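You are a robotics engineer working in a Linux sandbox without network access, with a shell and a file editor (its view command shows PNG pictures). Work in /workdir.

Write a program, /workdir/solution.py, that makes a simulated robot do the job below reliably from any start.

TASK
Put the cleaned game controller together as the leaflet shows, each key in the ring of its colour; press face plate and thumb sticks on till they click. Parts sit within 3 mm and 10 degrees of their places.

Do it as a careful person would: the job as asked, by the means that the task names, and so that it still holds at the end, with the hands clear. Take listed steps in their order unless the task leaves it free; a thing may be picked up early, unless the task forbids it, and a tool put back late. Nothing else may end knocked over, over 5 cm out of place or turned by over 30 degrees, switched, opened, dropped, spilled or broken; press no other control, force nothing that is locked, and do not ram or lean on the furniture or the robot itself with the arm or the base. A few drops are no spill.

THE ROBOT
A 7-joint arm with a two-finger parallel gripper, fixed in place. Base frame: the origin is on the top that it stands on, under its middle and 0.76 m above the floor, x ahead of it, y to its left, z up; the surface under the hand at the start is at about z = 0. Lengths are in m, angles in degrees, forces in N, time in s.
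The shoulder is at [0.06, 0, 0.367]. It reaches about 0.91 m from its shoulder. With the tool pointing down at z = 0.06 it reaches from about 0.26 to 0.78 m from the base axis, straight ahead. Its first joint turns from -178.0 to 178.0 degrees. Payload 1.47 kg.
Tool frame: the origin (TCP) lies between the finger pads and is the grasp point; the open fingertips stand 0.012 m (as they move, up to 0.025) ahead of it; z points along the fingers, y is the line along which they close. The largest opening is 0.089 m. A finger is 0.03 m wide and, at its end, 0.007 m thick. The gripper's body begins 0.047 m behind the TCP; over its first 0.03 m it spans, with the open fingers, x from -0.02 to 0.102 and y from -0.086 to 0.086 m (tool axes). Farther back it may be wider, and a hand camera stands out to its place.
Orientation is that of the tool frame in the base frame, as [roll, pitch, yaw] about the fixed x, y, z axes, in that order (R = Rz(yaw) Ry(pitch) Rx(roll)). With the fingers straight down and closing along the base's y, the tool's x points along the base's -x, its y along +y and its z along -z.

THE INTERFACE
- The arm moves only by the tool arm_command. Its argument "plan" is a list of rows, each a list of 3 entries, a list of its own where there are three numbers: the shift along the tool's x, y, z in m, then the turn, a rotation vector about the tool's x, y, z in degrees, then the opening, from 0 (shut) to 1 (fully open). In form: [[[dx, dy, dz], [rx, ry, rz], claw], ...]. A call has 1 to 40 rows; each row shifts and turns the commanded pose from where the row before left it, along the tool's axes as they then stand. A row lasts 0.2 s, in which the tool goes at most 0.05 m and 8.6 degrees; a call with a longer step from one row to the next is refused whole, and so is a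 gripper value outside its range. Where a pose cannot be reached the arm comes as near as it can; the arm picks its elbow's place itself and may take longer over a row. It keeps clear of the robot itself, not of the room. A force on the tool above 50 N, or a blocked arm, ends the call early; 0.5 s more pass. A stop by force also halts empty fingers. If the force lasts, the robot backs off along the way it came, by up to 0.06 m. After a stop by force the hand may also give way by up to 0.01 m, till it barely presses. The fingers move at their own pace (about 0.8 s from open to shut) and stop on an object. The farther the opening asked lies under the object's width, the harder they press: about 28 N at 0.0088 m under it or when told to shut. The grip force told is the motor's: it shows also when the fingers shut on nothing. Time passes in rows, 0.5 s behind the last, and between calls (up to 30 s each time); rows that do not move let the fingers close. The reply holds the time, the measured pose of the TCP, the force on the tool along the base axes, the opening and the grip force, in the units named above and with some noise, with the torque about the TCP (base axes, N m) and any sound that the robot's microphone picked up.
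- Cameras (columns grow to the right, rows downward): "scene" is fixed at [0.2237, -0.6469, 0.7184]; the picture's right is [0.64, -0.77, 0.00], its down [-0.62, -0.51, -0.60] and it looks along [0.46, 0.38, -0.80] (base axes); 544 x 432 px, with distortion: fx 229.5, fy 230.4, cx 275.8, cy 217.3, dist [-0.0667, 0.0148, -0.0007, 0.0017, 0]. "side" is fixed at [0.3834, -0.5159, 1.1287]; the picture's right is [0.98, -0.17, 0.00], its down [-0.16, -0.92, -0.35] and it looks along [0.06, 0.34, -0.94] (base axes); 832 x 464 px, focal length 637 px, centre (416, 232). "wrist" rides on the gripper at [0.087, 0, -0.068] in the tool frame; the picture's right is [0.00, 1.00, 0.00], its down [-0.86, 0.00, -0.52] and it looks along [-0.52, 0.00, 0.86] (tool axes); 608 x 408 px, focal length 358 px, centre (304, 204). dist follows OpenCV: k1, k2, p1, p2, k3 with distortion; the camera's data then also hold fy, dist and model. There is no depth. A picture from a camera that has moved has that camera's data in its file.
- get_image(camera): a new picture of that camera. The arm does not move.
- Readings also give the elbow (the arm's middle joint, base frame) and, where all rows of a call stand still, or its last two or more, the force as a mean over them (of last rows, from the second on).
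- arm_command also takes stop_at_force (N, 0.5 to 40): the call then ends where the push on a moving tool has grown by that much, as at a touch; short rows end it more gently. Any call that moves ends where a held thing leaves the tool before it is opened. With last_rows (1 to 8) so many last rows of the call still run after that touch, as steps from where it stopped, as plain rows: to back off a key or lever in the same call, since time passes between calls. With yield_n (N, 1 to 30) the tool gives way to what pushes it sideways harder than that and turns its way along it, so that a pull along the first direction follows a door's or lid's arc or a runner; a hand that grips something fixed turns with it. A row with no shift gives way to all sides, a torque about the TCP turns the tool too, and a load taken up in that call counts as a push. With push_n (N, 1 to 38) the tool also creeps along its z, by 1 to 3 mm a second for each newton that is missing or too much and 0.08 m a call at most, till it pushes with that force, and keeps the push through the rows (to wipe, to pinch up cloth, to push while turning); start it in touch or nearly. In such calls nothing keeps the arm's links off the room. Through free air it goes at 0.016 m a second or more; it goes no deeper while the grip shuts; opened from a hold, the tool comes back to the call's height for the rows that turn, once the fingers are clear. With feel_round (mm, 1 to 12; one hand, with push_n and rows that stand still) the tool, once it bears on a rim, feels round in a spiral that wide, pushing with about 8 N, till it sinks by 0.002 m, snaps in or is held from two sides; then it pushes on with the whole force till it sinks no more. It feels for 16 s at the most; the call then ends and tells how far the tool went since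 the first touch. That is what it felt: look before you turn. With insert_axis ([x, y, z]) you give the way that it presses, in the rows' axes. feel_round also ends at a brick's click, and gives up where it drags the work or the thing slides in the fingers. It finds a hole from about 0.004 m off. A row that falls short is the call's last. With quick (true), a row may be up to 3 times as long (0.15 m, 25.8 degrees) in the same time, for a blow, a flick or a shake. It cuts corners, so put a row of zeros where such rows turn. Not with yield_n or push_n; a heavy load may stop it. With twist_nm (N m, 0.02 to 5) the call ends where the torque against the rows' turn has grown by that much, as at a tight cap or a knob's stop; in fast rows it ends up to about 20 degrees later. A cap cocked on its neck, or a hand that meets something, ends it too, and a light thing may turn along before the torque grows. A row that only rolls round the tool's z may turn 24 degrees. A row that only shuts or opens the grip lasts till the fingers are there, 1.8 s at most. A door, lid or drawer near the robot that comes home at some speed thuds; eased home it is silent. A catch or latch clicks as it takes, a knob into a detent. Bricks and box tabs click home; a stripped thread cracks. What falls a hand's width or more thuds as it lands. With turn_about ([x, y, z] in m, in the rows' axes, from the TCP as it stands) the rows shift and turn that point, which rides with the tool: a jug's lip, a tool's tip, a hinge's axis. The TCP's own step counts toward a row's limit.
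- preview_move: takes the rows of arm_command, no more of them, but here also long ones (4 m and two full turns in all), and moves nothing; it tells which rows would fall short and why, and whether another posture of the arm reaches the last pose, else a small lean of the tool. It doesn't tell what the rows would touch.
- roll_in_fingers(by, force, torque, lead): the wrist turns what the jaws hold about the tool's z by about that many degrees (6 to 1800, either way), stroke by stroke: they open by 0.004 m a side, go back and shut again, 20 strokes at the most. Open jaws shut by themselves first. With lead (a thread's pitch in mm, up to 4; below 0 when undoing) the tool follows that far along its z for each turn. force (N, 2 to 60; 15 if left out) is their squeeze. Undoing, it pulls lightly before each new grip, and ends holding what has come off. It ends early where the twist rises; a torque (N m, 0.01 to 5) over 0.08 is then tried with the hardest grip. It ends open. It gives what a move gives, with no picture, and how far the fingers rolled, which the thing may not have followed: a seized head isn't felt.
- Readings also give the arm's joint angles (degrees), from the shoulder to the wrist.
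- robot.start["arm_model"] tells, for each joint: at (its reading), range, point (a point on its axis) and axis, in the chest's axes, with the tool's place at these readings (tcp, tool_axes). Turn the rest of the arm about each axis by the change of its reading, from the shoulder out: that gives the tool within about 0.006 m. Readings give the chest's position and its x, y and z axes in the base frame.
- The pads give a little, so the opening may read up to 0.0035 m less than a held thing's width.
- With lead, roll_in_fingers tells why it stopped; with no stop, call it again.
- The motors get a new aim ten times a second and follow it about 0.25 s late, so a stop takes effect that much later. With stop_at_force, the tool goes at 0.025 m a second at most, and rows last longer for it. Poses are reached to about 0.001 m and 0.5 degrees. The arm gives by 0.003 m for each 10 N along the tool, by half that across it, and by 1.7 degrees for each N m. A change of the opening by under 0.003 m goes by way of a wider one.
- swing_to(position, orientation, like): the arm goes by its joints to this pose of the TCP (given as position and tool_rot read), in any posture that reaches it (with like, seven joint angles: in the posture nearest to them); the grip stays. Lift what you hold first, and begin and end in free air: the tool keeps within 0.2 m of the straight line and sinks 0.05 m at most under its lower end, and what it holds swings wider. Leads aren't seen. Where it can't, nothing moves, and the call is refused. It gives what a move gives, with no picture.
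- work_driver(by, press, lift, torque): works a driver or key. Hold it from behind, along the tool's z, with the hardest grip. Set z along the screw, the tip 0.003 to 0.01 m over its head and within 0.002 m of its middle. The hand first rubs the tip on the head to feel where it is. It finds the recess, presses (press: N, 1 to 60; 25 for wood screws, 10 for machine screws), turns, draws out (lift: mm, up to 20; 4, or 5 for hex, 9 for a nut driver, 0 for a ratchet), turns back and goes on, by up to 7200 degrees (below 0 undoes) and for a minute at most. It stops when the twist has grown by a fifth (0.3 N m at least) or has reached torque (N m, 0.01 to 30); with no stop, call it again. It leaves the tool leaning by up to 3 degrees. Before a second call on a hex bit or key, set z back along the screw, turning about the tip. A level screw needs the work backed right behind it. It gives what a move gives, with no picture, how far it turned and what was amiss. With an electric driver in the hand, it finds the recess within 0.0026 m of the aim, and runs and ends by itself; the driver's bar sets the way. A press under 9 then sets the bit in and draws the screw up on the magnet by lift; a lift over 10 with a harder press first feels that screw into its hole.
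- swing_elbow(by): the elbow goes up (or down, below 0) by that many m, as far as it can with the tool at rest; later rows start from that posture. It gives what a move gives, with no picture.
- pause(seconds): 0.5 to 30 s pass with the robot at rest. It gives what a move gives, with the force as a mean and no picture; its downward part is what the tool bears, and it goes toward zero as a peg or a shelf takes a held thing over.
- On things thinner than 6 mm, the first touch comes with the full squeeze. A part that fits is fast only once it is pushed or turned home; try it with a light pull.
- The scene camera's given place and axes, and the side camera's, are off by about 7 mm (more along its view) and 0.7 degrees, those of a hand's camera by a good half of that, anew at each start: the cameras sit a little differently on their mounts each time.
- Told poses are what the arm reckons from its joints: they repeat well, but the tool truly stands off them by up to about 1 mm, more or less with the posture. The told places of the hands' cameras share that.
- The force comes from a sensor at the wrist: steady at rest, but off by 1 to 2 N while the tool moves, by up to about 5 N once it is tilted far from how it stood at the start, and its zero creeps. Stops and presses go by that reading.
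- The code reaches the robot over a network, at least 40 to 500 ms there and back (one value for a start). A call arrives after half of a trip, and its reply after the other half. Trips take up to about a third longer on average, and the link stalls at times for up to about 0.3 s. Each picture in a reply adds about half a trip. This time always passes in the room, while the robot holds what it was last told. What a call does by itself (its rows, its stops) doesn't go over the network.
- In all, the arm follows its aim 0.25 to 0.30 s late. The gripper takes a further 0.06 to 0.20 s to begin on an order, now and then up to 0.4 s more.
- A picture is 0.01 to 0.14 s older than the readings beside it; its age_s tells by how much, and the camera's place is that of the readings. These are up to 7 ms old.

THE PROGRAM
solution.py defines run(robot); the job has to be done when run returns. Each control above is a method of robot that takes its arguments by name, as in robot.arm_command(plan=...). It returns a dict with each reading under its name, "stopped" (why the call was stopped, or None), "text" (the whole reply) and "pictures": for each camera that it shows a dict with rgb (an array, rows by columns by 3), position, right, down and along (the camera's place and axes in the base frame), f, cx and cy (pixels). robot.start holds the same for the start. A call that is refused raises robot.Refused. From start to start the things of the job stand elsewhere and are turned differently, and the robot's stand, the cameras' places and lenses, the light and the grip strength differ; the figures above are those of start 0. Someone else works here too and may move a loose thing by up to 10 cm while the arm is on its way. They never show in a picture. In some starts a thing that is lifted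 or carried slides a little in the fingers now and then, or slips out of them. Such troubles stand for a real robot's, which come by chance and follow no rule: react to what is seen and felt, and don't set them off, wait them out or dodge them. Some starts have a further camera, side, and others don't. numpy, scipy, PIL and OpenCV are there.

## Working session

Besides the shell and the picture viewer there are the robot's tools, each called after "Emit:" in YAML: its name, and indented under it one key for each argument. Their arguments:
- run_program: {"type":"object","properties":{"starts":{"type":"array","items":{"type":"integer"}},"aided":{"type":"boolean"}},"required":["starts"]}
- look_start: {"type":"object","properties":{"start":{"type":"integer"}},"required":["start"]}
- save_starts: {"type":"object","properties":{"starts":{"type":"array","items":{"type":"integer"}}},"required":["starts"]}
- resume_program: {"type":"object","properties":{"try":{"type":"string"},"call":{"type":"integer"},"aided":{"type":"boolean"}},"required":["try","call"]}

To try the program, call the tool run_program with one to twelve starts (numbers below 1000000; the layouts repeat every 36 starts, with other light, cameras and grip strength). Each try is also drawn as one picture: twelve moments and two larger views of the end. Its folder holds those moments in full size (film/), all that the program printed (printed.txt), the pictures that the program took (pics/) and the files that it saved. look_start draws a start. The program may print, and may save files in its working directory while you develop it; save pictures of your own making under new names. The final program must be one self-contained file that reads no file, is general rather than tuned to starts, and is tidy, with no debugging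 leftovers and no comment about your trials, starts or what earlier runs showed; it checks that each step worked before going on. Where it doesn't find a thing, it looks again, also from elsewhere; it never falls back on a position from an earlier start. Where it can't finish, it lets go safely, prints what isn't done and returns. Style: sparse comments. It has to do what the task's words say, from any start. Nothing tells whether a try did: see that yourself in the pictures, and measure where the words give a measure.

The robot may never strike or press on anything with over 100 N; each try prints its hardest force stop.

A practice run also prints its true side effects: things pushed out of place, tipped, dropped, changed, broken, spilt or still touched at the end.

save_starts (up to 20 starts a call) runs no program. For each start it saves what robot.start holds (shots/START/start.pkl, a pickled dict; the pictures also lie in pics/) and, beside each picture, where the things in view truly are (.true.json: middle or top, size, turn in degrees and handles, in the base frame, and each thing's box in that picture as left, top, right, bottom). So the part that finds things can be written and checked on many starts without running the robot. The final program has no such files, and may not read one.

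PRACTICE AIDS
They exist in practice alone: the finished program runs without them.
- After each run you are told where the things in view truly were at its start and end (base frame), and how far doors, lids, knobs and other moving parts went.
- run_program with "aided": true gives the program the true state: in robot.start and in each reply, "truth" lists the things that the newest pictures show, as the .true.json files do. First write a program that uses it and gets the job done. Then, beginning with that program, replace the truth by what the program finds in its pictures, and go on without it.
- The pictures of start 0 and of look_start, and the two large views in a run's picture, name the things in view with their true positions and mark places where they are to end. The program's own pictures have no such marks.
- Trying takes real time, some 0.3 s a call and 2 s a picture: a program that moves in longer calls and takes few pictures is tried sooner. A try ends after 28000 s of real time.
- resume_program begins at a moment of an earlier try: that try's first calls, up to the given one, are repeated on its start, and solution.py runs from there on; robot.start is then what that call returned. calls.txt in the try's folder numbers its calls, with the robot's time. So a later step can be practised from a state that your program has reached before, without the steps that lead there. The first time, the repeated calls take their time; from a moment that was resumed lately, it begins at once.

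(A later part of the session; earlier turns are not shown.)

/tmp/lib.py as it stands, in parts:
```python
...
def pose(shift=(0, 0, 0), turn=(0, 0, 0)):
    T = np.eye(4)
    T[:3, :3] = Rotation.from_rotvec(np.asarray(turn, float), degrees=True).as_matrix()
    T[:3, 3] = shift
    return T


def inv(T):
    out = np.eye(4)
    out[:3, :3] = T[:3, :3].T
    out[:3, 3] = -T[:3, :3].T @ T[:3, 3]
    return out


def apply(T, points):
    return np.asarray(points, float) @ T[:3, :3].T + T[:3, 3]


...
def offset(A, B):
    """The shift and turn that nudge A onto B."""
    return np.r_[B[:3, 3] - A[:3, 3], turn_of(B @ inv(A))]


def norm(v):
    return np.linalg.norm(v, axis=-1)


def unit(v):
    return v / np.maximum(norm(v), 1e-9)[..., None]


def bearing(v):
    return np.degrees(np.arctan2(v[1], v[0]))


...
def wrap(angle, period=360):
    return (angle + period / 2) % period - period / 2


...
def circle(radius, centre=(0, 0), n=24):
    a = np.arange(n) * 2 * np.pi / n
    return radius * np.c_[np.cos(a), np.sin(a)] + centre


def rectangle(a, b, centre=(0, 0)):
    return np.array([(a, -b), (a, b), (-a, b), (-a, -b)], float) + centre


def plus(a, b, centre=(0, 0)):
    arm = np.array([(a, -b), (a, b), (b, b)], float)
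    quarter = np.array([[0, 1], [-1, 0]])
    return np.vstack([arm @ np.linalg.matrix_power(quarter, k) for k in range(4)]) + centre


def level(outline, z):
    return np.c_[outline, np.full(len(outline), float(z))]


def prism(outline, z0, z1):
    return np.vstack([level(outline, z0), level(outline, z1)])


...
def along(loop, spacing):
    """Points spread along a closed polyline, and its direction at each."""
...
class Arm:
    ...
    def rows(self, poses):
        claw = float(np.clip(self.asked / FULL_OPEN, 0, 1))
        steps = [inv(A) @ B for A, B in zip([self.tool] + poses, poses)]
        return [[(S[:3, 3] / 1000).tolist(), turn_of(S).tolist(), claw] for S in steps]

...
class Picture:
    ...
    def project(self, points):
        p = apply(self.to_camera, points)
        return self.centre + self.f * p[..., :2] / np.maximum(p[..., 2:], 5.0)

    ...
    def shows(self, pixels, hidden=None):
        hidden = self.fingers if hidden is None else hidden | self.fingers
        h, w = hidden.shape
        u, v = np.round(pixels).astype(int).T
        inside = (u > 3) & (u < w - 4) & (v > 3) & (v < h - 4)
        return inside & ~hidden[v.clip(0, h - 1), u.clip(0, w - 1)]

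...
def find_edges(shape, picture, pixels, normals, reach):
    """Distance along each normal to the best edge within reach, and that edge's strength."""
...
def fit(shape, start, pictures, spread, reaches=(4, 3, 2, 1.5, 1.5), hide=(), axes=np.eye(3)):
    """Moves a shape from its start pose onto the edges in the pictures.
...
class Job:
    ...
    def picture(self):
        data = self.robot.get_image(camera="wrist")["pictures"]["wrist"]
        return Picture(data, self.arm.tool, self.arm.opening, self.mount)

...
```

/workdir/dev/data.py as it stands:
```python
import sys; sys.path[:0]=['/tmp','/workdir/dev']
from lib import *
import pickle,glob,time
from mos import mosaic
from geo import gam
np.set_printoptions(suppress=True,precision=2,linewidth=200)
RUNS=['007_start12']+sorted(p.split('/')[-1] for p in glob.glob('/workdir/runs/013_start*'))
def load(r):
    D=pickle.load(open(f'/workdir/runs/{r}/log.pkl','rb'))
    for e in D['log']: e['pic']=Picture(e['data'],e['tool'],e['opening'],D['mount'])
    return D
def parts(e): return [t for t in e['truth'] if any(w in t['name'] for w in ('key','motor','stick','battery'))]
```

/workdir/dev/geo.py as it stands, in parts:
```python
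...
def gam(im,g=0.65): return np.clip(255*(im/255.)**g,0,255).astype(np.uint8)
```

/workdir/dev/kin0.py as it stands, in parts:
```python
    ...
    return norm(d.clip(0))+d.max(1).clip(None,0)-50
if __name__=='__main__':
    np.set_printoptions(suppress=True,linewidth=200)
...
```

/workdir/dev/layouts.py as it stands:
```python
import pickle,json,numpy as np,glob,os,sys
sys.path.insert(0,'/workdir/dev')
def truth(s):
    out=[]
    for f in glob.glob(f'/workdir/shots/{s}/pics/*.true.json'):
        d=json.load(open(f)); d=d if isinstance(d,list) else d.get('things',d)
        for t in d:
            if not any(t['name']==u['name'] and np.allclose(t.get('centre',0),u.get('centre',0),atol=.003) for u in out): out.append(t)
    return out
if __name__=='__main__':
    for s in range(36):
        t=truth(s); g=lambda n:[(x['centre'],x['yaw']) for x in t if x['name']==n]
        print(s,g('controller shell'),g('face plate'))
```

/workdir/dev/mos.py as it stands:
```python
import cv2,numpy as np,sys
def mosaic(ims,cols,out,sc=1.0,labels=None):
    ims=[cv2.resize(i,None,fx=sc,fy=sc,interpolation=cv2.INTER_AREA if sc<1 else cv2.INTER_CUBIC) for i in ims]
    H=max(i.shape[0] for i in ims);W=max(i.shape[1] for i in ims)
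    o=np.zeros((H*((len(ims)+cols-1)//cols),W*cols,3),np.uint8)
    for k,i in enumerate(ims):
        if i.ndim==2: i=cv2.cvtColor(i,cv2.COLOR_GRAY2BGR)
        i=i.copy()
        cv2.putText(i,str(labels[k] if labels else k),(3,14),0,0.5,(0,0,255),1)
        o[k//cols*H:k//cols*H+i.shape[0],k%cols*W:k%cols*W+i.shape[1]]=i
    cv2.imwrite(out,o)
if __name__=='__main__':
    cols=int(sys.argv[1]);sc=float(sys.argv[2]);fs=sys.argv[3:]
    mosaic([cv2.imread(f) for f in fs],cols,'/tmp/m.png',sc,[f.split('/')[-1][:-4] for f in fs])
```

View /workdir/start0/pics/000_side.png

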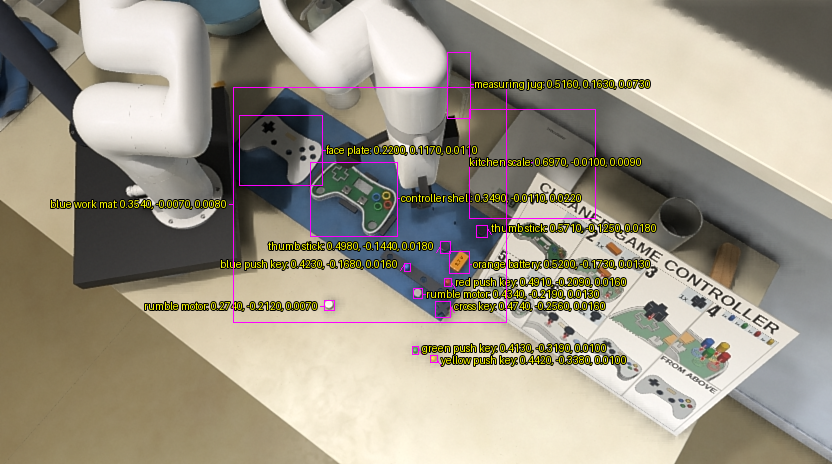

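```bash
cd /workdir; cat src/[a-z]_*.py > /tmp/lib.py; cat > /tmp/v.py <<'E'
import sys; sys.path[:0]=['/workdir/dev']
from data import *
D=load('013_start22')
ims=[gam(e['data']['rgb'][...,::-1]) for e in D['log'][7:11]]+[gam(e['data']['rgb'][...,::-1]) for e in D['log'][11:13]]
mosaic(ims,2,'/tmp/m.png',1)
for e in D['log'][7:9]:
    for t in e['truth']: print({k:t[k] for k in t if k in('name','centre','yaw','tilt','size')})
    print()
E
python /tmp/v.py; cat dev/geo.py
```

```text
import numpy as np, cv2, pickle
from scipy.spatial.transform import Rotation as Rot
def campose(pic):
    R=np.array([pic['right'],pic['down'],pic['along']],float).T
    u,_,v=np.linalg.svd(R); return u@v,np.array(pic['position'],float)
def proj(P,R,t,pic):
    q=(P-t)@R
    return np.stack([pic['cx']+pic['f']*q[...,0]/q[...,2],pic['cy']+pic['f']*q[...,1]/q[...,2]],-1)
def Rz(a): return Rot.from_euler('z',a,degrees=True).as_matrix()
def ortho(pic,R,t,origin,yaw,z,xr,yr,res):
    xs=np.arange(xr[0],xr[1],res);ys=np.arange(yr[1],yr[0],-res)
    X,Y=np.meshgrid(xs,ys);P=np.stack([X,Y,np.full_like(X,z)],-1)@Rz(yaw).T+origin
    uv=proj(P,R,t,pic).astype(np.float32)
    return cv2.remap(pic['rgb'],uv[...,0],uv[...,1],cv2.INTER_CUBIC)
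def gam(im,g=0.65): return np.clip(255*(im/255.)**g,0,255).astype(np.uint8)
```

View /tmp/m.png

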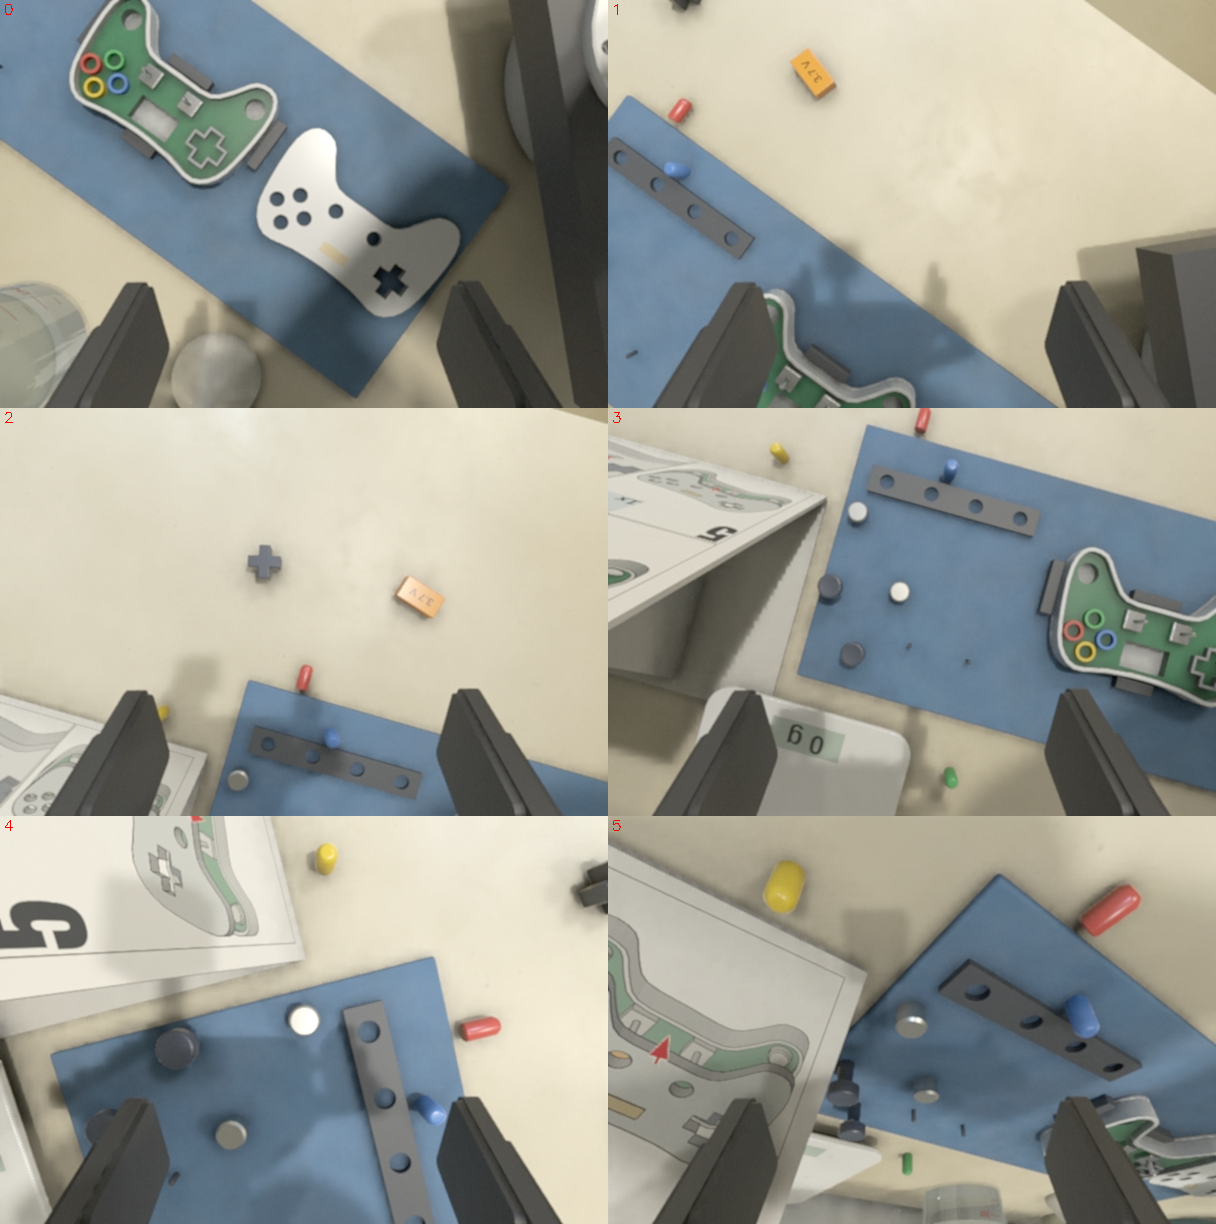

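```bash
cd /workdir; cat > /tmp/v.py <<'E'
import sys; sys.path[:0]=['/workdir/dev']
from data import *
D=load('013_start22')
for e in D['log']: print(e['tag'],len(e['truth']),[t['name'][:8] for t in parts(e)])
print(D['log'][12]['truth'])
E
python /tmp/v.py; cat dev/colours.py
```

```text
None 0 []
None 0 []
None 0 []
None 0 []
None 0 []
None 0 []
None 0 []
('survey', (-140, 10)) 0 []
('survey', (20, -170)) 0 []
('survey', (240, -170)) 16 ['rumble m', 'rumble m', 'orange b', 'yellow p', 'red push', 'green pu', 'blue pus', 'cross ke', 'thumb st', 'thumb st']
('survey', (190, 40)) 16 ['rumble m', 'rumble m', 'orange b', 'yellow p', 'red push', 'green pu', 'blue pus', 'cross ke', 'thumb st', 'thumb st']
('close', 'rumble motor', [0.545, -0.245, 0.013]) 16 ['rumble m', 'rumble m', 'orange b', 'yellow p', 'red push', 'green pu', 'blue pus', 'cross ke', 'thumb st', 'thumb st']
('close', 'rumble motor', [0.545, -0.245, 0.013]) 16 ['rumble m', 'rumble m', 'orange b', 'yellow p', 'red push', 'green pu', 'blue pus', 'cross ke', 'thumb st', 'thumb st']
('close', 'rumble motor', [0.547, -0.172, 0.013]) 16 ['rumble m', 'rumble m', 'orange b', 'yellow p', 'red push', 'green pu', 'blue pus', 'cross ke', 'thumb st', 'thumb st']
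('close', 'rumble motor', [0.547, -0.172, 0.013]) 16 ['rumble m', 'rumble m', 'orange b', 'yellow p', 'red push', 'green pu', 'blue pus', 'cross ke', 'thumb st', 'thumb st']
('close', 'orange battery', [0.344, -0.302, 0.007]) 16 ['rumble m', 'rumble m', 'orange b', 'yellow p', 'red push', 'green pu', 'blue pus', 'cross ke', 'thumb st', 'thumb st']
('close', 'orange battery', [0.344, -0.302, 0.007]) 15 ['rumble m', 'rumble m', 'orange b', 'yellow p', 'red push', 'green pu', 'blue pus', 'cross ke', 'thumb st', 'thumb st']
('close', 'yellow push key', [0.578, -0.322, 0.01]) 16 ['rumble m', 'rumble m', 'orange b', 'yellow p', 'red push', 'green pu', 'blue pus', 'cross ke', 'thumb st', 'thumb st']
('close', 'yellow push key', [0.578, -0.322, 0.01]) 16 ['rumble m', 'rumble m', 'orange b', 'yellow p', 'red push', 'green pu', 'blue pus', 'cross ke', 'thumb st', 'thumb st']
('close', 'red push key', [0.459, -0.29, 0.005]) 16 ['rumble m', 'rumble m', 'orange b', 'yellow p', 'red push', 'green pu', 'blue pus', 'cross ke', 'thumb st', 'thumb st']
('close', 'red push key', [0.459, -0.29, 0.005]) 16 ['rumble m', 'rumble m', 'orange b', 'yellow p', 'red push', 'green pu', 'blue pus', 'cross ke', 'thumb st', 'thumb st']
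('close', 'green push key', [0.586, -0.019, 0.01]) 0 []
('close', 'green push key', [0.586, -0.019, 0.01]) 0 []
('close', 'blue push key', [0.463, -0.238, 0.016]) 16 ['rumble m', 'rumble m', 'orange b', 'yellow p', 'red push', 'green pu', 'blue pus', 'cross ke', 'thumb st', 'thumb st']
('close', 'blue push key', [0.463, -0.238, 0.016]) 16 ['rumble m', 'rumble m', 'orange b', 'yellow p', 'red push', 'green pu', 'blue pus', 'cross ke', 'thumb st', 'thumb st']
('close', 'cross key', [0.442, -0.389, 0.01]) 15 ['rumble m', 'rumble m', 'orange b', 'yellow p', 'red push', 'green pu', 'blue pus', 'cross ke', 'thumb st', 'thumb st']
('close', 'cross key', [0.442, -0.389, 0.01]) 15 ['rumble m', 'rumble m', 'orange b', 'yellow p', 'red push', 'green pu', 'blue pus', 'cross ke', 'thumb st', 'thumb st']
('close', 'face plate', [0.256, 0.082, 0.011]) 0 []
('close', 'face plate', [0.256, 0.082, 0.011]) 0 []
('close', 'thumb stick', [0.603, -0.148, 0.018]) 16 ['rumble m', 'rumble m', 'orange b', 'yellow p', 'red push', 'green pu', 'blue pus', 'cross ke', 'thumb st', 'thumb st']
('close', 'thumb stick', [0.603, -0.148, 0.018]) 16 ['rumble m', 'rumble m', 'orange b', 'yellow p', 'red push', 'green pu', 'blue pus', 'cross ke', 'thumb st', 'thumb st']
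('close', 'thumb stick', [0.593, -0.202, 0.018]) 16 ['rumble m', 'rumble m', 'orange b', 'yellow p', 'red push', 'green pu', 'blue pus', 'cross ke', 'thumb st', 'thumb st']
('close', 'thumb stick', [0.593, -0.202, 0.018]) 16 ['rumble m', 'rumble m', 'orange b', 'yellow p', 'red push', 'green pu', 'blue pus', 'cross ke', 'thumb st', 'thumb st']
[{'name': 'rumble motor', 'centre': [0.545, -0.245, 0.013], 'size': [0.016, 0.016, 0.013], 'yaw': 44.0, 'tilt': 0, 'foot_top_z': [0.006, 0.019]}, {'name': 'rumble motor', 'centre': [0.547, -0.172, 0.013], 'size': [0.016, 0.016, 0.013], 'yaw': -12.0, 'tilt': 0, 'foot_top_z': [0.006, 0.019]}, {'name': 'orange battery', 'centre': [0.344, -0.302, 0.007], 'size': [0.036, 0.02, 0.013], 'yaw': -62.0, 'tilt': 0, 'foot_top_z': [0.0, 0.013]}, {'name': 'yellow push key', 'centre': [0.578, -0.322, 0.01], 'size': [0.011, 0.011, 0.02], 'yaw': -45.0, 'tilt': 0, 'foot_top_z': [0.0, 0.021]}, {'name': 'red push key', 'centre': [0.459, -0.29, 0.005], 'size': [0.011, 0.011, 0.02], 'yaw': 135.0, 'tilt': 90, 'foot_top_z': [-0.002, 0.013]}, {'name': 'green push key', 'centre': [0.586, -0.019, 0.01], 'size': [0.011, 0.011, 0.02], 'yaw': -29.0, 'tilt': 0, 'foot_top_z': [0.0, 0.021]}, {'name': 'blue push key', 'centre': [0.463, -0.238, 0.016], 'size': [0.011, 0.011, 0.02], 'yaw': -102.0, 'tilt': 0, 'foot_top_z': [0.006, 0.027]}, {'name': 'cross key', 'centre': [0.442, -0.389, 0.01], 'size': [0.027, 0.027, 0.02], 'yaw': 58.0, 'tilt': 0, 'foot_top_z': [0.0, 0.02]}, {'name': 'face plate', 'centre': [0.256, 0.082, 0.011], 'size': [0.159, 0.097, 0.009], 'yaw': -45.0, 'tilt': 0, 'foot_top_z': [0.006, 0.015]}, {'name': 'thumb stick', 'centre': [0.603, -0.148, 0.018], 'size': [0.019, 0.019, 0.025], 'yaw': -23.0, 'tilt': 0, 'foot_top_z': [0.006, 0.031]}, {'name': 'thumb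 stick', 'centre': [0.593, -0.202, 0.018], 'size': [0.019, 0.019, 0.025], 'yaw': -174.0, 'tilt': 0, 'foot_top_z': [0.006, 0.031]}, {'name': 'controller leaflet', 'centre': [0.778, -0.354, 0.133], 'size': [0.42, 0.193, 0.265], 'yaw': -45.0, 'tilt': 0, 'foot_top_z': [0.0, 0.265]}, {'name': 'right bench drawer', 'centre': [0.486, -0.419, -0.127], 'handles': [[0.346, -0.559, -0.101]], 'moves': 'slides', 'axis': [-0.71, -0.71, 0.0], 'now': 0.0, 'shut_open': [0.0, 0.31]}, {'name': 'blue work mat', 'centre': [0.389, -0.042, 0.008], 'size': [0.54, 0.22, 0.016], 'yaw': -45.0, 'tilt': 0, 'foot_top_z': [0.0, 0.016]}, {'name': 'controller shell', 'centre': [0.384, -0.047, 0.022], 'size': [0.159, 0.097, 0.031], 'yaw': -45.0, 'tilt': 0, 'foot_top_z': [0.006, 0.037]}, {'name': 'kitchen scale', 'centre': [0.732, -0.046, 0.009], 'size': [0.17, 0.22, 0.018], 'yaw': -45.0, 'tilt': 0, 'foot_top_z': [0.0, 0.018]}]
from data import *
rows={}
for r in RUNS:
    D=load(r); w=[]
    for e in D['log'][1:7]:
        p=e['pic']; px=p.project(apply(D['shell'],level((RIM_POINTS+INNER_RIM)/2,RIM))); px=px[p.shows(px)]
        w.append(np.median(sample(p.rgb,px[None])[0],0))
    white=np.median(w,0); print(r,white,np.array(w)[:,1])
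    def add(n,c): l=np.log(c+8)-np.log(white+8); rows.setdefault(n,[]).append((l[0]-l[1],l[2]-l[1],l[1]))
    for e in D['log'][7:]:
        p=e['pic']
        for t in parts(e):
            c=np.array(t['centre'])*1000; 
            if 'stick' in t['name'] or 'motor' in t['name']: c[2]+= (11 if 'stick' in t['name'] else 6)
            px=p.project(c)[None]
            if p.shows(px)[0]:
                g=px+np.array([(i,j) for i in (-3,0,3) for j in (-3,0,3)]); add(t['name'],np.median(sample(p.rgb,g[None])[0],0))
        for n,q in (('mat',(110,0,0)),('mat',(230,20,0)),('table',(100,-140,-6)),('table',(270,-160,-6)),('rack',(182,-59,5)),('table',(100,140,-6))):
            px=p.project(apply(D['shell'],q))[None]
            if p.shows(px)[0]: add(n,sample(cv2.blur(p.rgb,(5,5)),px[None])[0,0])
im=np.full((900,1800,3),255,np.uint8)
col={'rumble motor':(200,0,200),'orange battery':(0,140,255),'yellow push key':(0,200,200),'red push key':(0,0,255),'green push key':(0,160,0),'blue push key':(255,0,0),'cross key':(0,0,0),'thumb stick':(90,90,0),'mat':(255,200,100),'table':(130,180,200),'rack':(150,150,150)}
for n,v in rows.items():
    v=np.array(v); print(n,len(v),np.percentile(v,[2,50,98],axis=0).T.round(2).tolist())
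    for a,b,l in v:
        cv2.circle(im,(int(400+a*300),int(350-b*300)),2,col[n],-1); cv2.circle(im,(int(1400+(b-a)*250),int(200-l*250)),2,col[n],-1)
cv2.imwrite('/tmp/m.png',im)
```

```bash
cd /workdir; cat > /tmp/v.py <<'E'
import sys; sys.path[:0]=['/workdir/dev']
from data import *
ims={}
for r in RUNS:
    D=load(r)
    for e in D['log'][11:]:
        n=e['tag'][1]
        if 'plate' in n: continue
        c=np.array(e['tag'][2])*1000; u,v=e['pic'].project(c).round().astype(int)
        im=cv2.getRectSubPix(e['data']['rgb'],(84,84),(float(u),float(v)))
        ims.setdefault(n,[]).append(gam(im[...,::-1]))
mosaic(ims['rumble motor'][:44:1]+ims['thumb stick'][:33]+ims['cross key'][:22],11,'/tmp/m.png',1.7)
E
python /tmp/v.py
```

```text
(no output)
```

View /tmp/m.png

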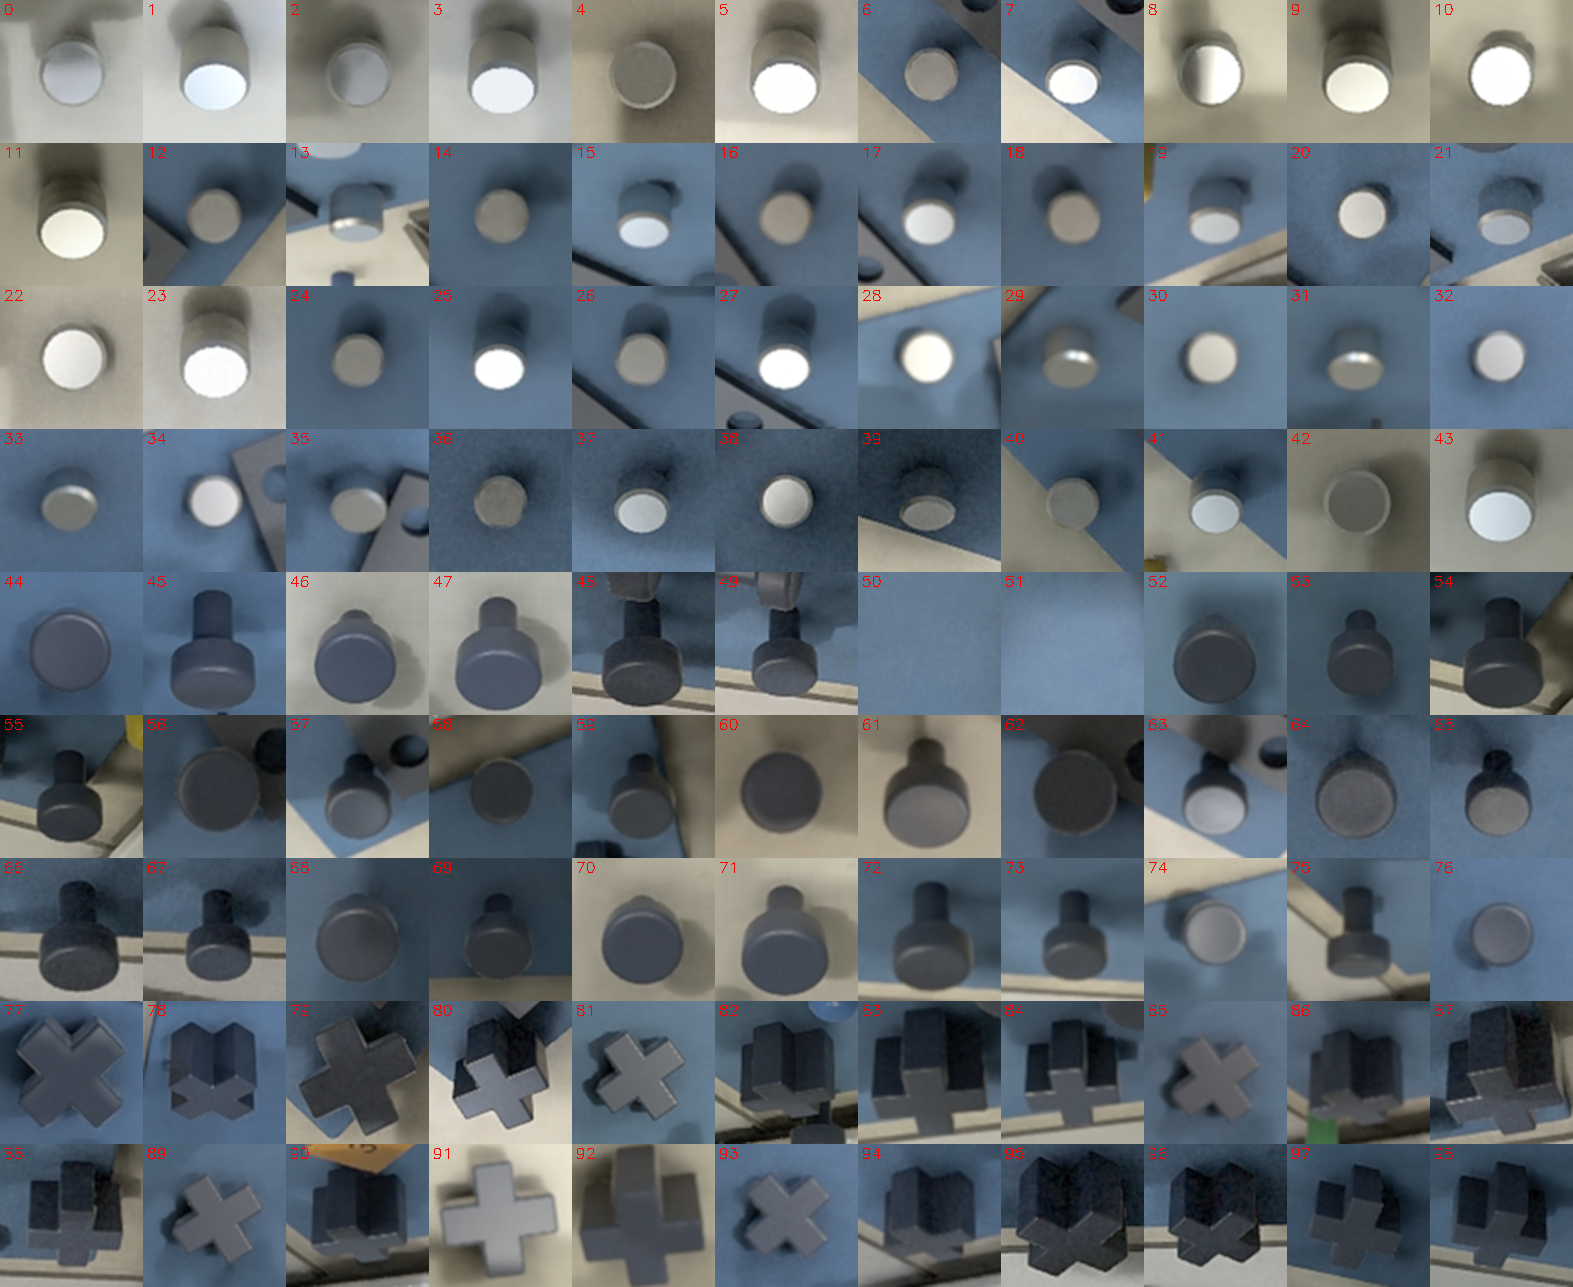

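```bash
cd /workdir; cat > dev/solid0.py <<'E'
from data import *
def lathe(profile,n=24): return np.vstack([level(circle(r,n=n),z) for r,z in profile])
class Solid:
    def __init__(self,pieces,crease=None):
        self.pieces=pieces; self.crease=None if crease is None else along(crease,1.0)
    def edges(self,T,picture,spacing=1.5):
        pieces=[apply(T,p) for p in self.pieces]
        hulls=[p[cv2.convexHull(np.float32(picture.project(p)),returnPoints=False)[:,0]] for p in pieces]
        pts,nrm=[],[]
        for k,h in enumerate(hulls):
            flat=picture.project(h); side=np.roll(flat,-1,0)-flat; ends=np.r_[0,np.cumsum(norm(side))]
            s=np.arange(spacing/2,ends[-1],spacing); i=np.searchsorted(ends,s)-1
            p=h[i]+(np.roll(h,-1,0)-h)[i]*((s-ends[i])/norm(side)[i])[:,None]
            n=unit(side[i])[:,::-1]*(1,-1)
            keep=np.ones(len(p),bool)
            for j,o in enumerate(hulls):
                if j!=k:
                    f=picture.project(o); m=unit(np.roll(f,-1,0)-f)[:,::-1]*(1,-1)
                    keep&=((picture.project(p)[:,None]-f)*m).sum(2).max(1)>-0.05
            pts.append(p[keep]); nrm.append(n[keep])
        if self.crease is not None:
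            p=apply(T,self.crease[0]); t=picture.project(apply(T,self.crease[0]+0.1*self.crease[1]))-picture.project(p)
            pts.append(p); nrm.append(unit(t[:,::-1]*(-1,1)))
        return np.vstack(pts),np.vstack(nrm)
    @staticmethod
    def slope(colours): return norm(gaussian_filter1d(colours,2,axis=1,order=1))/0.7
def key(x): r,h,c,top,d=x; return Solid([lathe([(r-c,0),(r,c),(r,h-d),(top+(r-top)*0.8,h-d*0.38),(top,h)])])
def motor(x): r,h,c,t=x; return Solid([lathe([(r-c,0),(r,c),(r,h-c),(t,h)])],level(circle(t),h))
def stick(x): s,r,z,h,c,c2=x; return Solid([lathe([(s,0),(s,z)]),lathe([(r-c2,z),(r,z+c2),(r,h-c),(r-c,h)])])
def cross(x): a,b,h,c=x; return Solid([np.vstack([level(rectangle(p-c,q-c),0),prism(rectangle(p,q),c,h)]) for p,q in((a,b),(b,a))],level(plus(a,b),h))
def batt(x): a,b,h,c=x; return Solid([np.vstack([level(rectangle(a-c,b-c),0),prism(rectangle(a,b),c,h)])],level(rectangle(a,b),h))
K={'push':(key,[5.4,20.5,1,2.5,3]),'motor':(motor,[8,13,1.2,6.8]),'stick':(stick,[4.25,9.5,17,25,1,1]),'cross':(cross,[13.5,4.5,20,0.5]),'batt':(batt,[18,10,13,0.5])}
if __name__=='__main__':
    cases={k:[] for k in K}
    for r in RUNS:
        D=load(r); L=D['log'][11:]
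        for e,f in zip(L,L[1:]):
            if e['tag']!=f['tag'] or 'plate' in e['tag'][1]: continue
            t=[t for t in parts(e)+parts(f) if t['name']==e['tag'][1] and np.allclose(t['centre'],e['tag'][2],atol=0.0015)]
            if not t or t[0]['tilt']>1: continue
            t=t[0]; k=[k for k in K if k in t['name']][0]
            c=np.array(t['centre'])*1000; c[2]=t['foot_top_z'][0]*1000+D['shell'][2,3]-6
            if e['pic'].shows(e['pic'].project(c)[None])[0]: cases[k].append((r,pose(c,(0,0,t['yaw'])),[e['pic'],f['pic']]))
    pickle.dump(cases,open('/tmp/cases.pkl','wb'))
    for k,(make,x) in K.items():
        x=np.array(x,float)
        for it in range(4):
            S=make(x); rows=[];gaps=[];res=[]
            for r,T0,pics in cases[k]:
                T,sh=fit(S,T0,pics,(3,3,0.3,0.1,0.1,5 if k in('cross','batt') else .01)); res.append(np.r_[offset(T0,T),sh])
                if sh<0.4: continue
                for p in pics:
                    P,N=S.edges(T,p); m=p.shows(p.project(P)); P,N=P[m],N[m]; px=p.project(P)
                    if len(P)<4: continue
                    g,st=find_edges(S,p,px,N,1.5); J=[]
                    for i in range(len(x)):
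                        y=x.copy(); y[i]+=0.1; P2,N2=make(y).edges(T,p,0.3); q=p.project(P2)
                        d=norm(q[None]-px[:,None])+5*(1-np.abs(N@N2.T)); J.append(((q[d.argmin(1)]-px)*N).sum(1)*10)
                    rows.append(np.array(J).T[st>1].clip(-6,6)); gaps.append(g[st>1])
            J=np.vstack(rows); g=np.concatenate(gaps)
            st=least_squares(lambda s:np.r_[J@s-g,3*s],np.zeros(len(x)),loss='cauchy',f_scale=0.3).x; x+=st
            print(k,len(cases[k]),x)
        res=np.array(res); print(' mean',res.mean(0),'sd',res.std(0),'share',np.sort(res[:,6])[:8])
E
cd dev; time python solid0.py
```

```text
push 41 [ 5.4  20.5   1.15  1.01  2.73]
push 41 [ 5.41 21.31  1.21 -1.09  3.68]
push 41 [ 5.41 21.43  1.2  -1.36  3.91]
push 41 [ 5.41 21.45  1.17 -1.44  3.99]
 mean [ 0.17 -0.03 -0.12 -0.   -0.   -0.    0.81] sd [0.42 0.53 0.23 0.01 0.01 0.   0.11] share [0.5  0.57 0.67 0.67 0.67 0.69 0.7  0.7 ]
motor 23 [ 8.   13.    1.22  6.89]
motor 23 [ 8.   13.    1.24  6.91]
motor 23 [ 8.   13.01  1.24  6.91]
motor 23 [ 8.   13.01  1.25  6.91]
 mean [ 0.12 -0.16 -0.16 -0.   -0.    0.    0.73] sd [0.37 0.37 0.29 0.01 0.   0.   0.12] share [0.47 0.52 0.52 0.52 0.64 0.66 0.69 0.71]
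stick 21 [ 4.49  9.39 16.99 24.93  0.71  0.49]
stick 21 [ 4.55  9.36 17.04 24.88  0.64  0.2 ]
stick 21 [ 4.57  9.35 17.05 24.82  0.59  0.08]
stick 21 [ 4.59  9.35 17.05 24.75  0.56  0.02]
 mean [ 0.14  0.14 -0.22 -0.   -0.    0.    0.73] sd [0.47 0.61 0.33 0.01 0.01 0.   0.16] share [0.26 0.46 0.56 0.6  0.62 0.68 0.7  0.7 ]
cross 13 [13.33  4.5  19.93  1.08]
cross 13 [13.25  4.48 19.89  1.21]
cross 13 [13.21  4.44 19.88  1.22]
cross 13 [13.18  4.42 19.86  1.21]
 mean [ 0.03  0.14 -0.36  0.   -0.01 -0.26  0.71] sd [0.41 0.52 0.58 0.02 0.02 0.45 0.09] share [0.56 0.64 0.64 0.64 0.65 0.68 0.71 0.71]
batt 11 [17.92  9.93 13.01  1.13]
batt 11 [17.9   9.91 12.99  1.26]
batt 11 [17.89  9.91 12.95  1.3 ]
batt 11 [17.88  9.91 12.92  1.28]
 mean [-0.   -0.23 -0.55  0.01  0.    0.14  0.77] sd [0.32 0.47 0.51 0.02 0.02 0.34 0.09] share [0.53 0.73 0.76 0.77 0.77 0.78 0.8  0.81]
real	0m25.571s
user	0m28.819s
sys	0m2.273s
```

```bash
cd /workdir/dev; cat > /tmp/v.py <<'E'
import sys; sys.path[:0]=['/workdir/dev']
from solid0 import *
ims=[]
for r in ['007_start12','013_start22','013_start10','013_start23','013_start35','013_start2']:
    D=load(r)
    for e in D['log'][11:]:
        n=e['tag'][1]
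        t=[t for t in parts(e) if t['name']==n and t['tilt']>5]
        if not t: continue
        c=np.array(e['tag'][2])*1000; u,v=e['pic'].project(c)
        im=cv2.getRectSubPix(e['data']['rgb'],(84,84),(float(u),float(v))); ims.append(gam(im[...,::-1])); print(r,t[0])
mosaic(ims,4,'/tmp/m.png',4)
E
python /tmp/v.py
```

```text
007_start12 {'name': 'blue push key', 'centre': [0.425, -0.256, 0.006], 'size': [0.011, 0.011, 0.02], 'yaw': -48.0, 'tilt': 90, 'foot_top_z': [-0.002, 0.013]}
007_start12 {'name': 'blue push key', 'centre': [0.425, -0.256, 0.006], 'size': [0.011, 0.011, 0.02], 'yaw': -48.0, 'tilt': 90, 'foot_top_z': [-0.002, 0.013]}
013_start22 {'name': 'red push key', 'centre': [0.459, -0.29, 0.005], 'size': [0.011, 0.011, 0.02], 'yaw': 135.0, 'tilt': 90, 'foot_top_z': [-0.002, 0.013]}
013_start22 {'name': 'red push key', 'centre': [0.459, -0.29, 0.005], 'size': [0.011, 0.011, 0.02], 'yaw': 135.0, 'tilt': 90, 'foot_top_z': [-0.002, 0.013]}
013_start10 {'name': 'red push key', 'centre': [0.595, -0.356, 0.005], 'size': [0.011, 0.011, 0.02], 'yaw': -45.0, 'tilt': 90, 'foot_top_z': [-0.001, 0.012]}
013_start10 {'name': 'red push key', 'centre': [0.589, -0.407, 0.006], 'size': [0.011, 0.011, 0.02], 'yaw': 135.0, 'tilt': 90, 'foot_top_z': [-0.001, 0.012]}
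013_start23 {'name': 'blue push key', 'centre': [0.603, -0.376, 0.005], 'size': [0.011, 0.011, 0.02], 'yaw': -135.0, 'tilt': 90, 'foot_top_z': [-0.002, 0.013]}
013_start23 {'name': 'blue push key', 'centre': [0.603, -0.376, 0.005], 'size': [0.011, 0.011, 0.02], 'yaw': -135.0, 'tilt': 90, 'foot_top_z': [-0.002, 0.013]}
013_start35 {'name': 'yellow push key', 'centre': [0.441, -0.344, 0.005], 'size': [0.011, 0.011, 0.02], 'yaw': -49.0, 'tilt': 90, 'foot_top_z': [-0.002, 0.013]}
013_start35 {'name': 'yellow push key', 'centre': [0.441, -0.344, 0.005], 'size': [0.011, 0.011, 0.02], 'yaw': -49.0, 'tilt': 90, 'foot_top_z': [-0.002, 0.013]}
013_start2 {'name': 'orange battery', 'centre': [0.628, -0.341, 0.01], 'size': [0.036, 0.02, 0.013], 'yaw': 76.0, 'tilt': 13, 'foot_top_z': [0.0, 0.021]}
013_start2 {'name': 'orange battery', 'centre': [0.628, -0.341, 0.01], 'size': [0.036, 0.02, 0.013], 'yaw': 76.0, 'tilt': 13, 'foot_top_z': [0.0, 0.021]}
```

View /tmp/m.png

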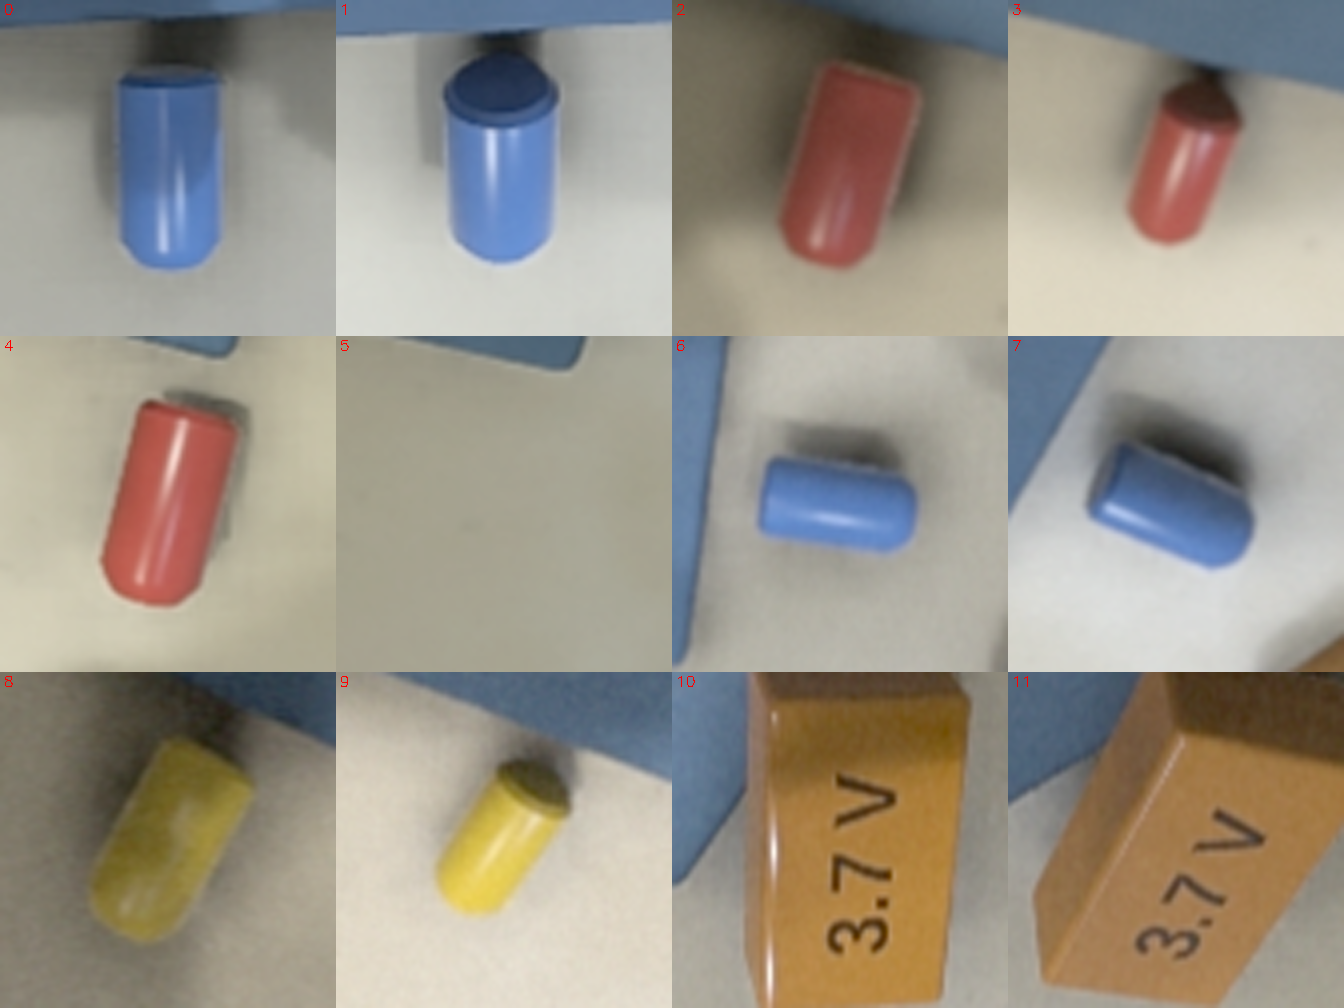

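```bash
cd /workdir/dev; cat > /tmp/v.py <<'E'
import sys; sys.path[:0]=['/workdir/dev']
from data import *
from layouts import truth
M=pickle.load(open('/workdir/dev/matposes.pkl','rb'))
for s in range(36):
    T=[t for t in truth(s) if any(w in t['name'] for w in ('key','motor','stick','battery','plate'))]
    print(s,len(T),[(t['name'],t['tilt'],apply(inv(M[s]),np.array(t['centre'])*1000).round().tolist(),round(wrap(t['yaw']-bearing(M[s][:3,0])))) for t in T if t['tilt']>0 or round(t['foot_top_z'][0]*1000) not in (0,6)])
E
python /tmp/v.py
```

```text
0 11 []
1 11 []
2 11 [('orange battery', 13, [280.0, -86.0, 4.0], 121)]
3 0 []
4 0 []
5 0 []
6 11 []
7 0 []
8 11 []
9 0 []
10 0 []
11 0 []
12 11 [('blue push key', 90, [227.0, -119.0, 0.0], -3)]
13 11 []
14 11 [('cross key', 19, [203.0, -112.0, 7.0], -57)]
15 0 []
16 0 []
17 11 []
18 11 []
19 11 [('orange battery', 16, [247.0, -110.0, 5.0], 142)]
20 0 []
21 11 []
22 0 []
23 0 []
24 11 [('rumble motor', 14, [260.0, -113.0, 2.0], -63)]
25 0 []
26 11 [('cross key', 16, [282.0, -69.0, 7.0], 150)]
27 11 []
28 11 [('orange battery', 13, [279.0, -69.0, 5.0], -41)]
29 11 []
30 0 []
31 11 []
32 0 []
33 11 []
34 11 [('rumble motor', 21, [279.0, -99.0, 3.0], 8)]
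35 11 [('yellow push key', 90, [200.0, -120.0, -1.0], -4)]
```

```bash
cd /workdir; grep -h "thumb stick" runs/013_start0/*.txt runs/013_start29/*.txt | cut -c1-300 | head; cat > /tmp/v.py <<'E'
import sys; sys.path[:0]=['/workdir/dev']
from data import *
for r in RUNS:
    D=load(r); seen=set()
    for i,e in enumerate(D['log']):
        for t in parts(e):
            if t['tilt']>5 and str(t['centre']) not in seen: seen.add(str(t['centre'])); print(r,i,t)
E
python /tmp/v.py; ls runs/013_start0
```

```text
007_start12 8 {'name': 'blue push key', 'centre': [0.425, -0.256, 0.006], 'size': [0.011, 0.011, 0.02], 'yaw': -48.0, 'tilt': 90, 'foot_top_z': [-0.002, 0.013]}
013_start0 16 {'name': 'thumb stick', 'centre': [0.523, -0.127, 0.023], 'size': [0.019, 0.019, 0.025], 'yaw': 164.0, 'tilt': 140, 'foot_top_z': [0.005, 0.041]}
013_start0 17 {'name': 'thumb stick', 'centre': [0.543, -0.118, 0.014], 'size': [0.019, 0.019, 0.025], 'yaw': 122.0, 'tilt': 74, 'foot_top_z': [-0.002, 0.029]}
013_start10 9 {'name': 'red push key', 'centre': [0.595, -0.356, 0.005], 'size': [0.011, 0.011, 0.02], 'yaw': -45.0, 'tilt': 90, 'foot_top_z': [-0.001, 0.012]}
013_start10 20 {'name': 'red push key', 'centre': [0.589, -0.407, 0.006], 'size': [0.011, 0.011, 0.02], 'yaw': 135.0, 'tilt': 90, 'foot_top_z': [-0.001, 0.012]}
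013_start2 8 {'name': 'orange battery', 'centre': [0.628, -0.341, 0.01], 'size': [0.036, 0.02, 0.013], 'yaw': 76.0, 'tilt': 13, 'foot_top_z': [0.0, 0.021]}
013_start22 9 {'name': 'red push key', 'centre': [0.459, -0.29, 0.005], 'size': [0.011, 0.011, 0.02], 'yaw': 135.0, 'tilt': 90, 'foot_top_z': [-0.002, 0.013]}
013_start23 9 {'name': 'blue push key', 'centre': [0.603, -0.376, 0.005], 'size': [0.011, 0.011, 0.02], 'yaw': -135.0, 'tilt': 90, 'foot_top_z': [-0.002, 0.013]}
013_start28 8 {'name': 'orange battery', 'centre': [0.533, -0.222, 0.011], 'size': [0.036, 0.02, 0.013], 'yaw': -86.0, 'tilt': 13, 'foot_top_z': [0.0, 0.022]}
013_start29 29 {'name': 'thumb stick', 'centre': [0.553, -0.222, 0.014], 'size': [0.019, 0.019, 0.025], 'yaw': -164.0, 'tilt': 75, 'foot_top_z': [0.0, 0.028]}
013_start35 8 {'name': 'yellow push key', 'centre': [0.441, -0.344, 0.005], 'size': [0.011, 0.011, 0.02], 'yaw': -49.0, 'tilt': 90, 'foot_top_z': [-0.002, 0.013]}
calls.txt
film
film.png
log.pkl
pics
printed.txt
solution.py
```

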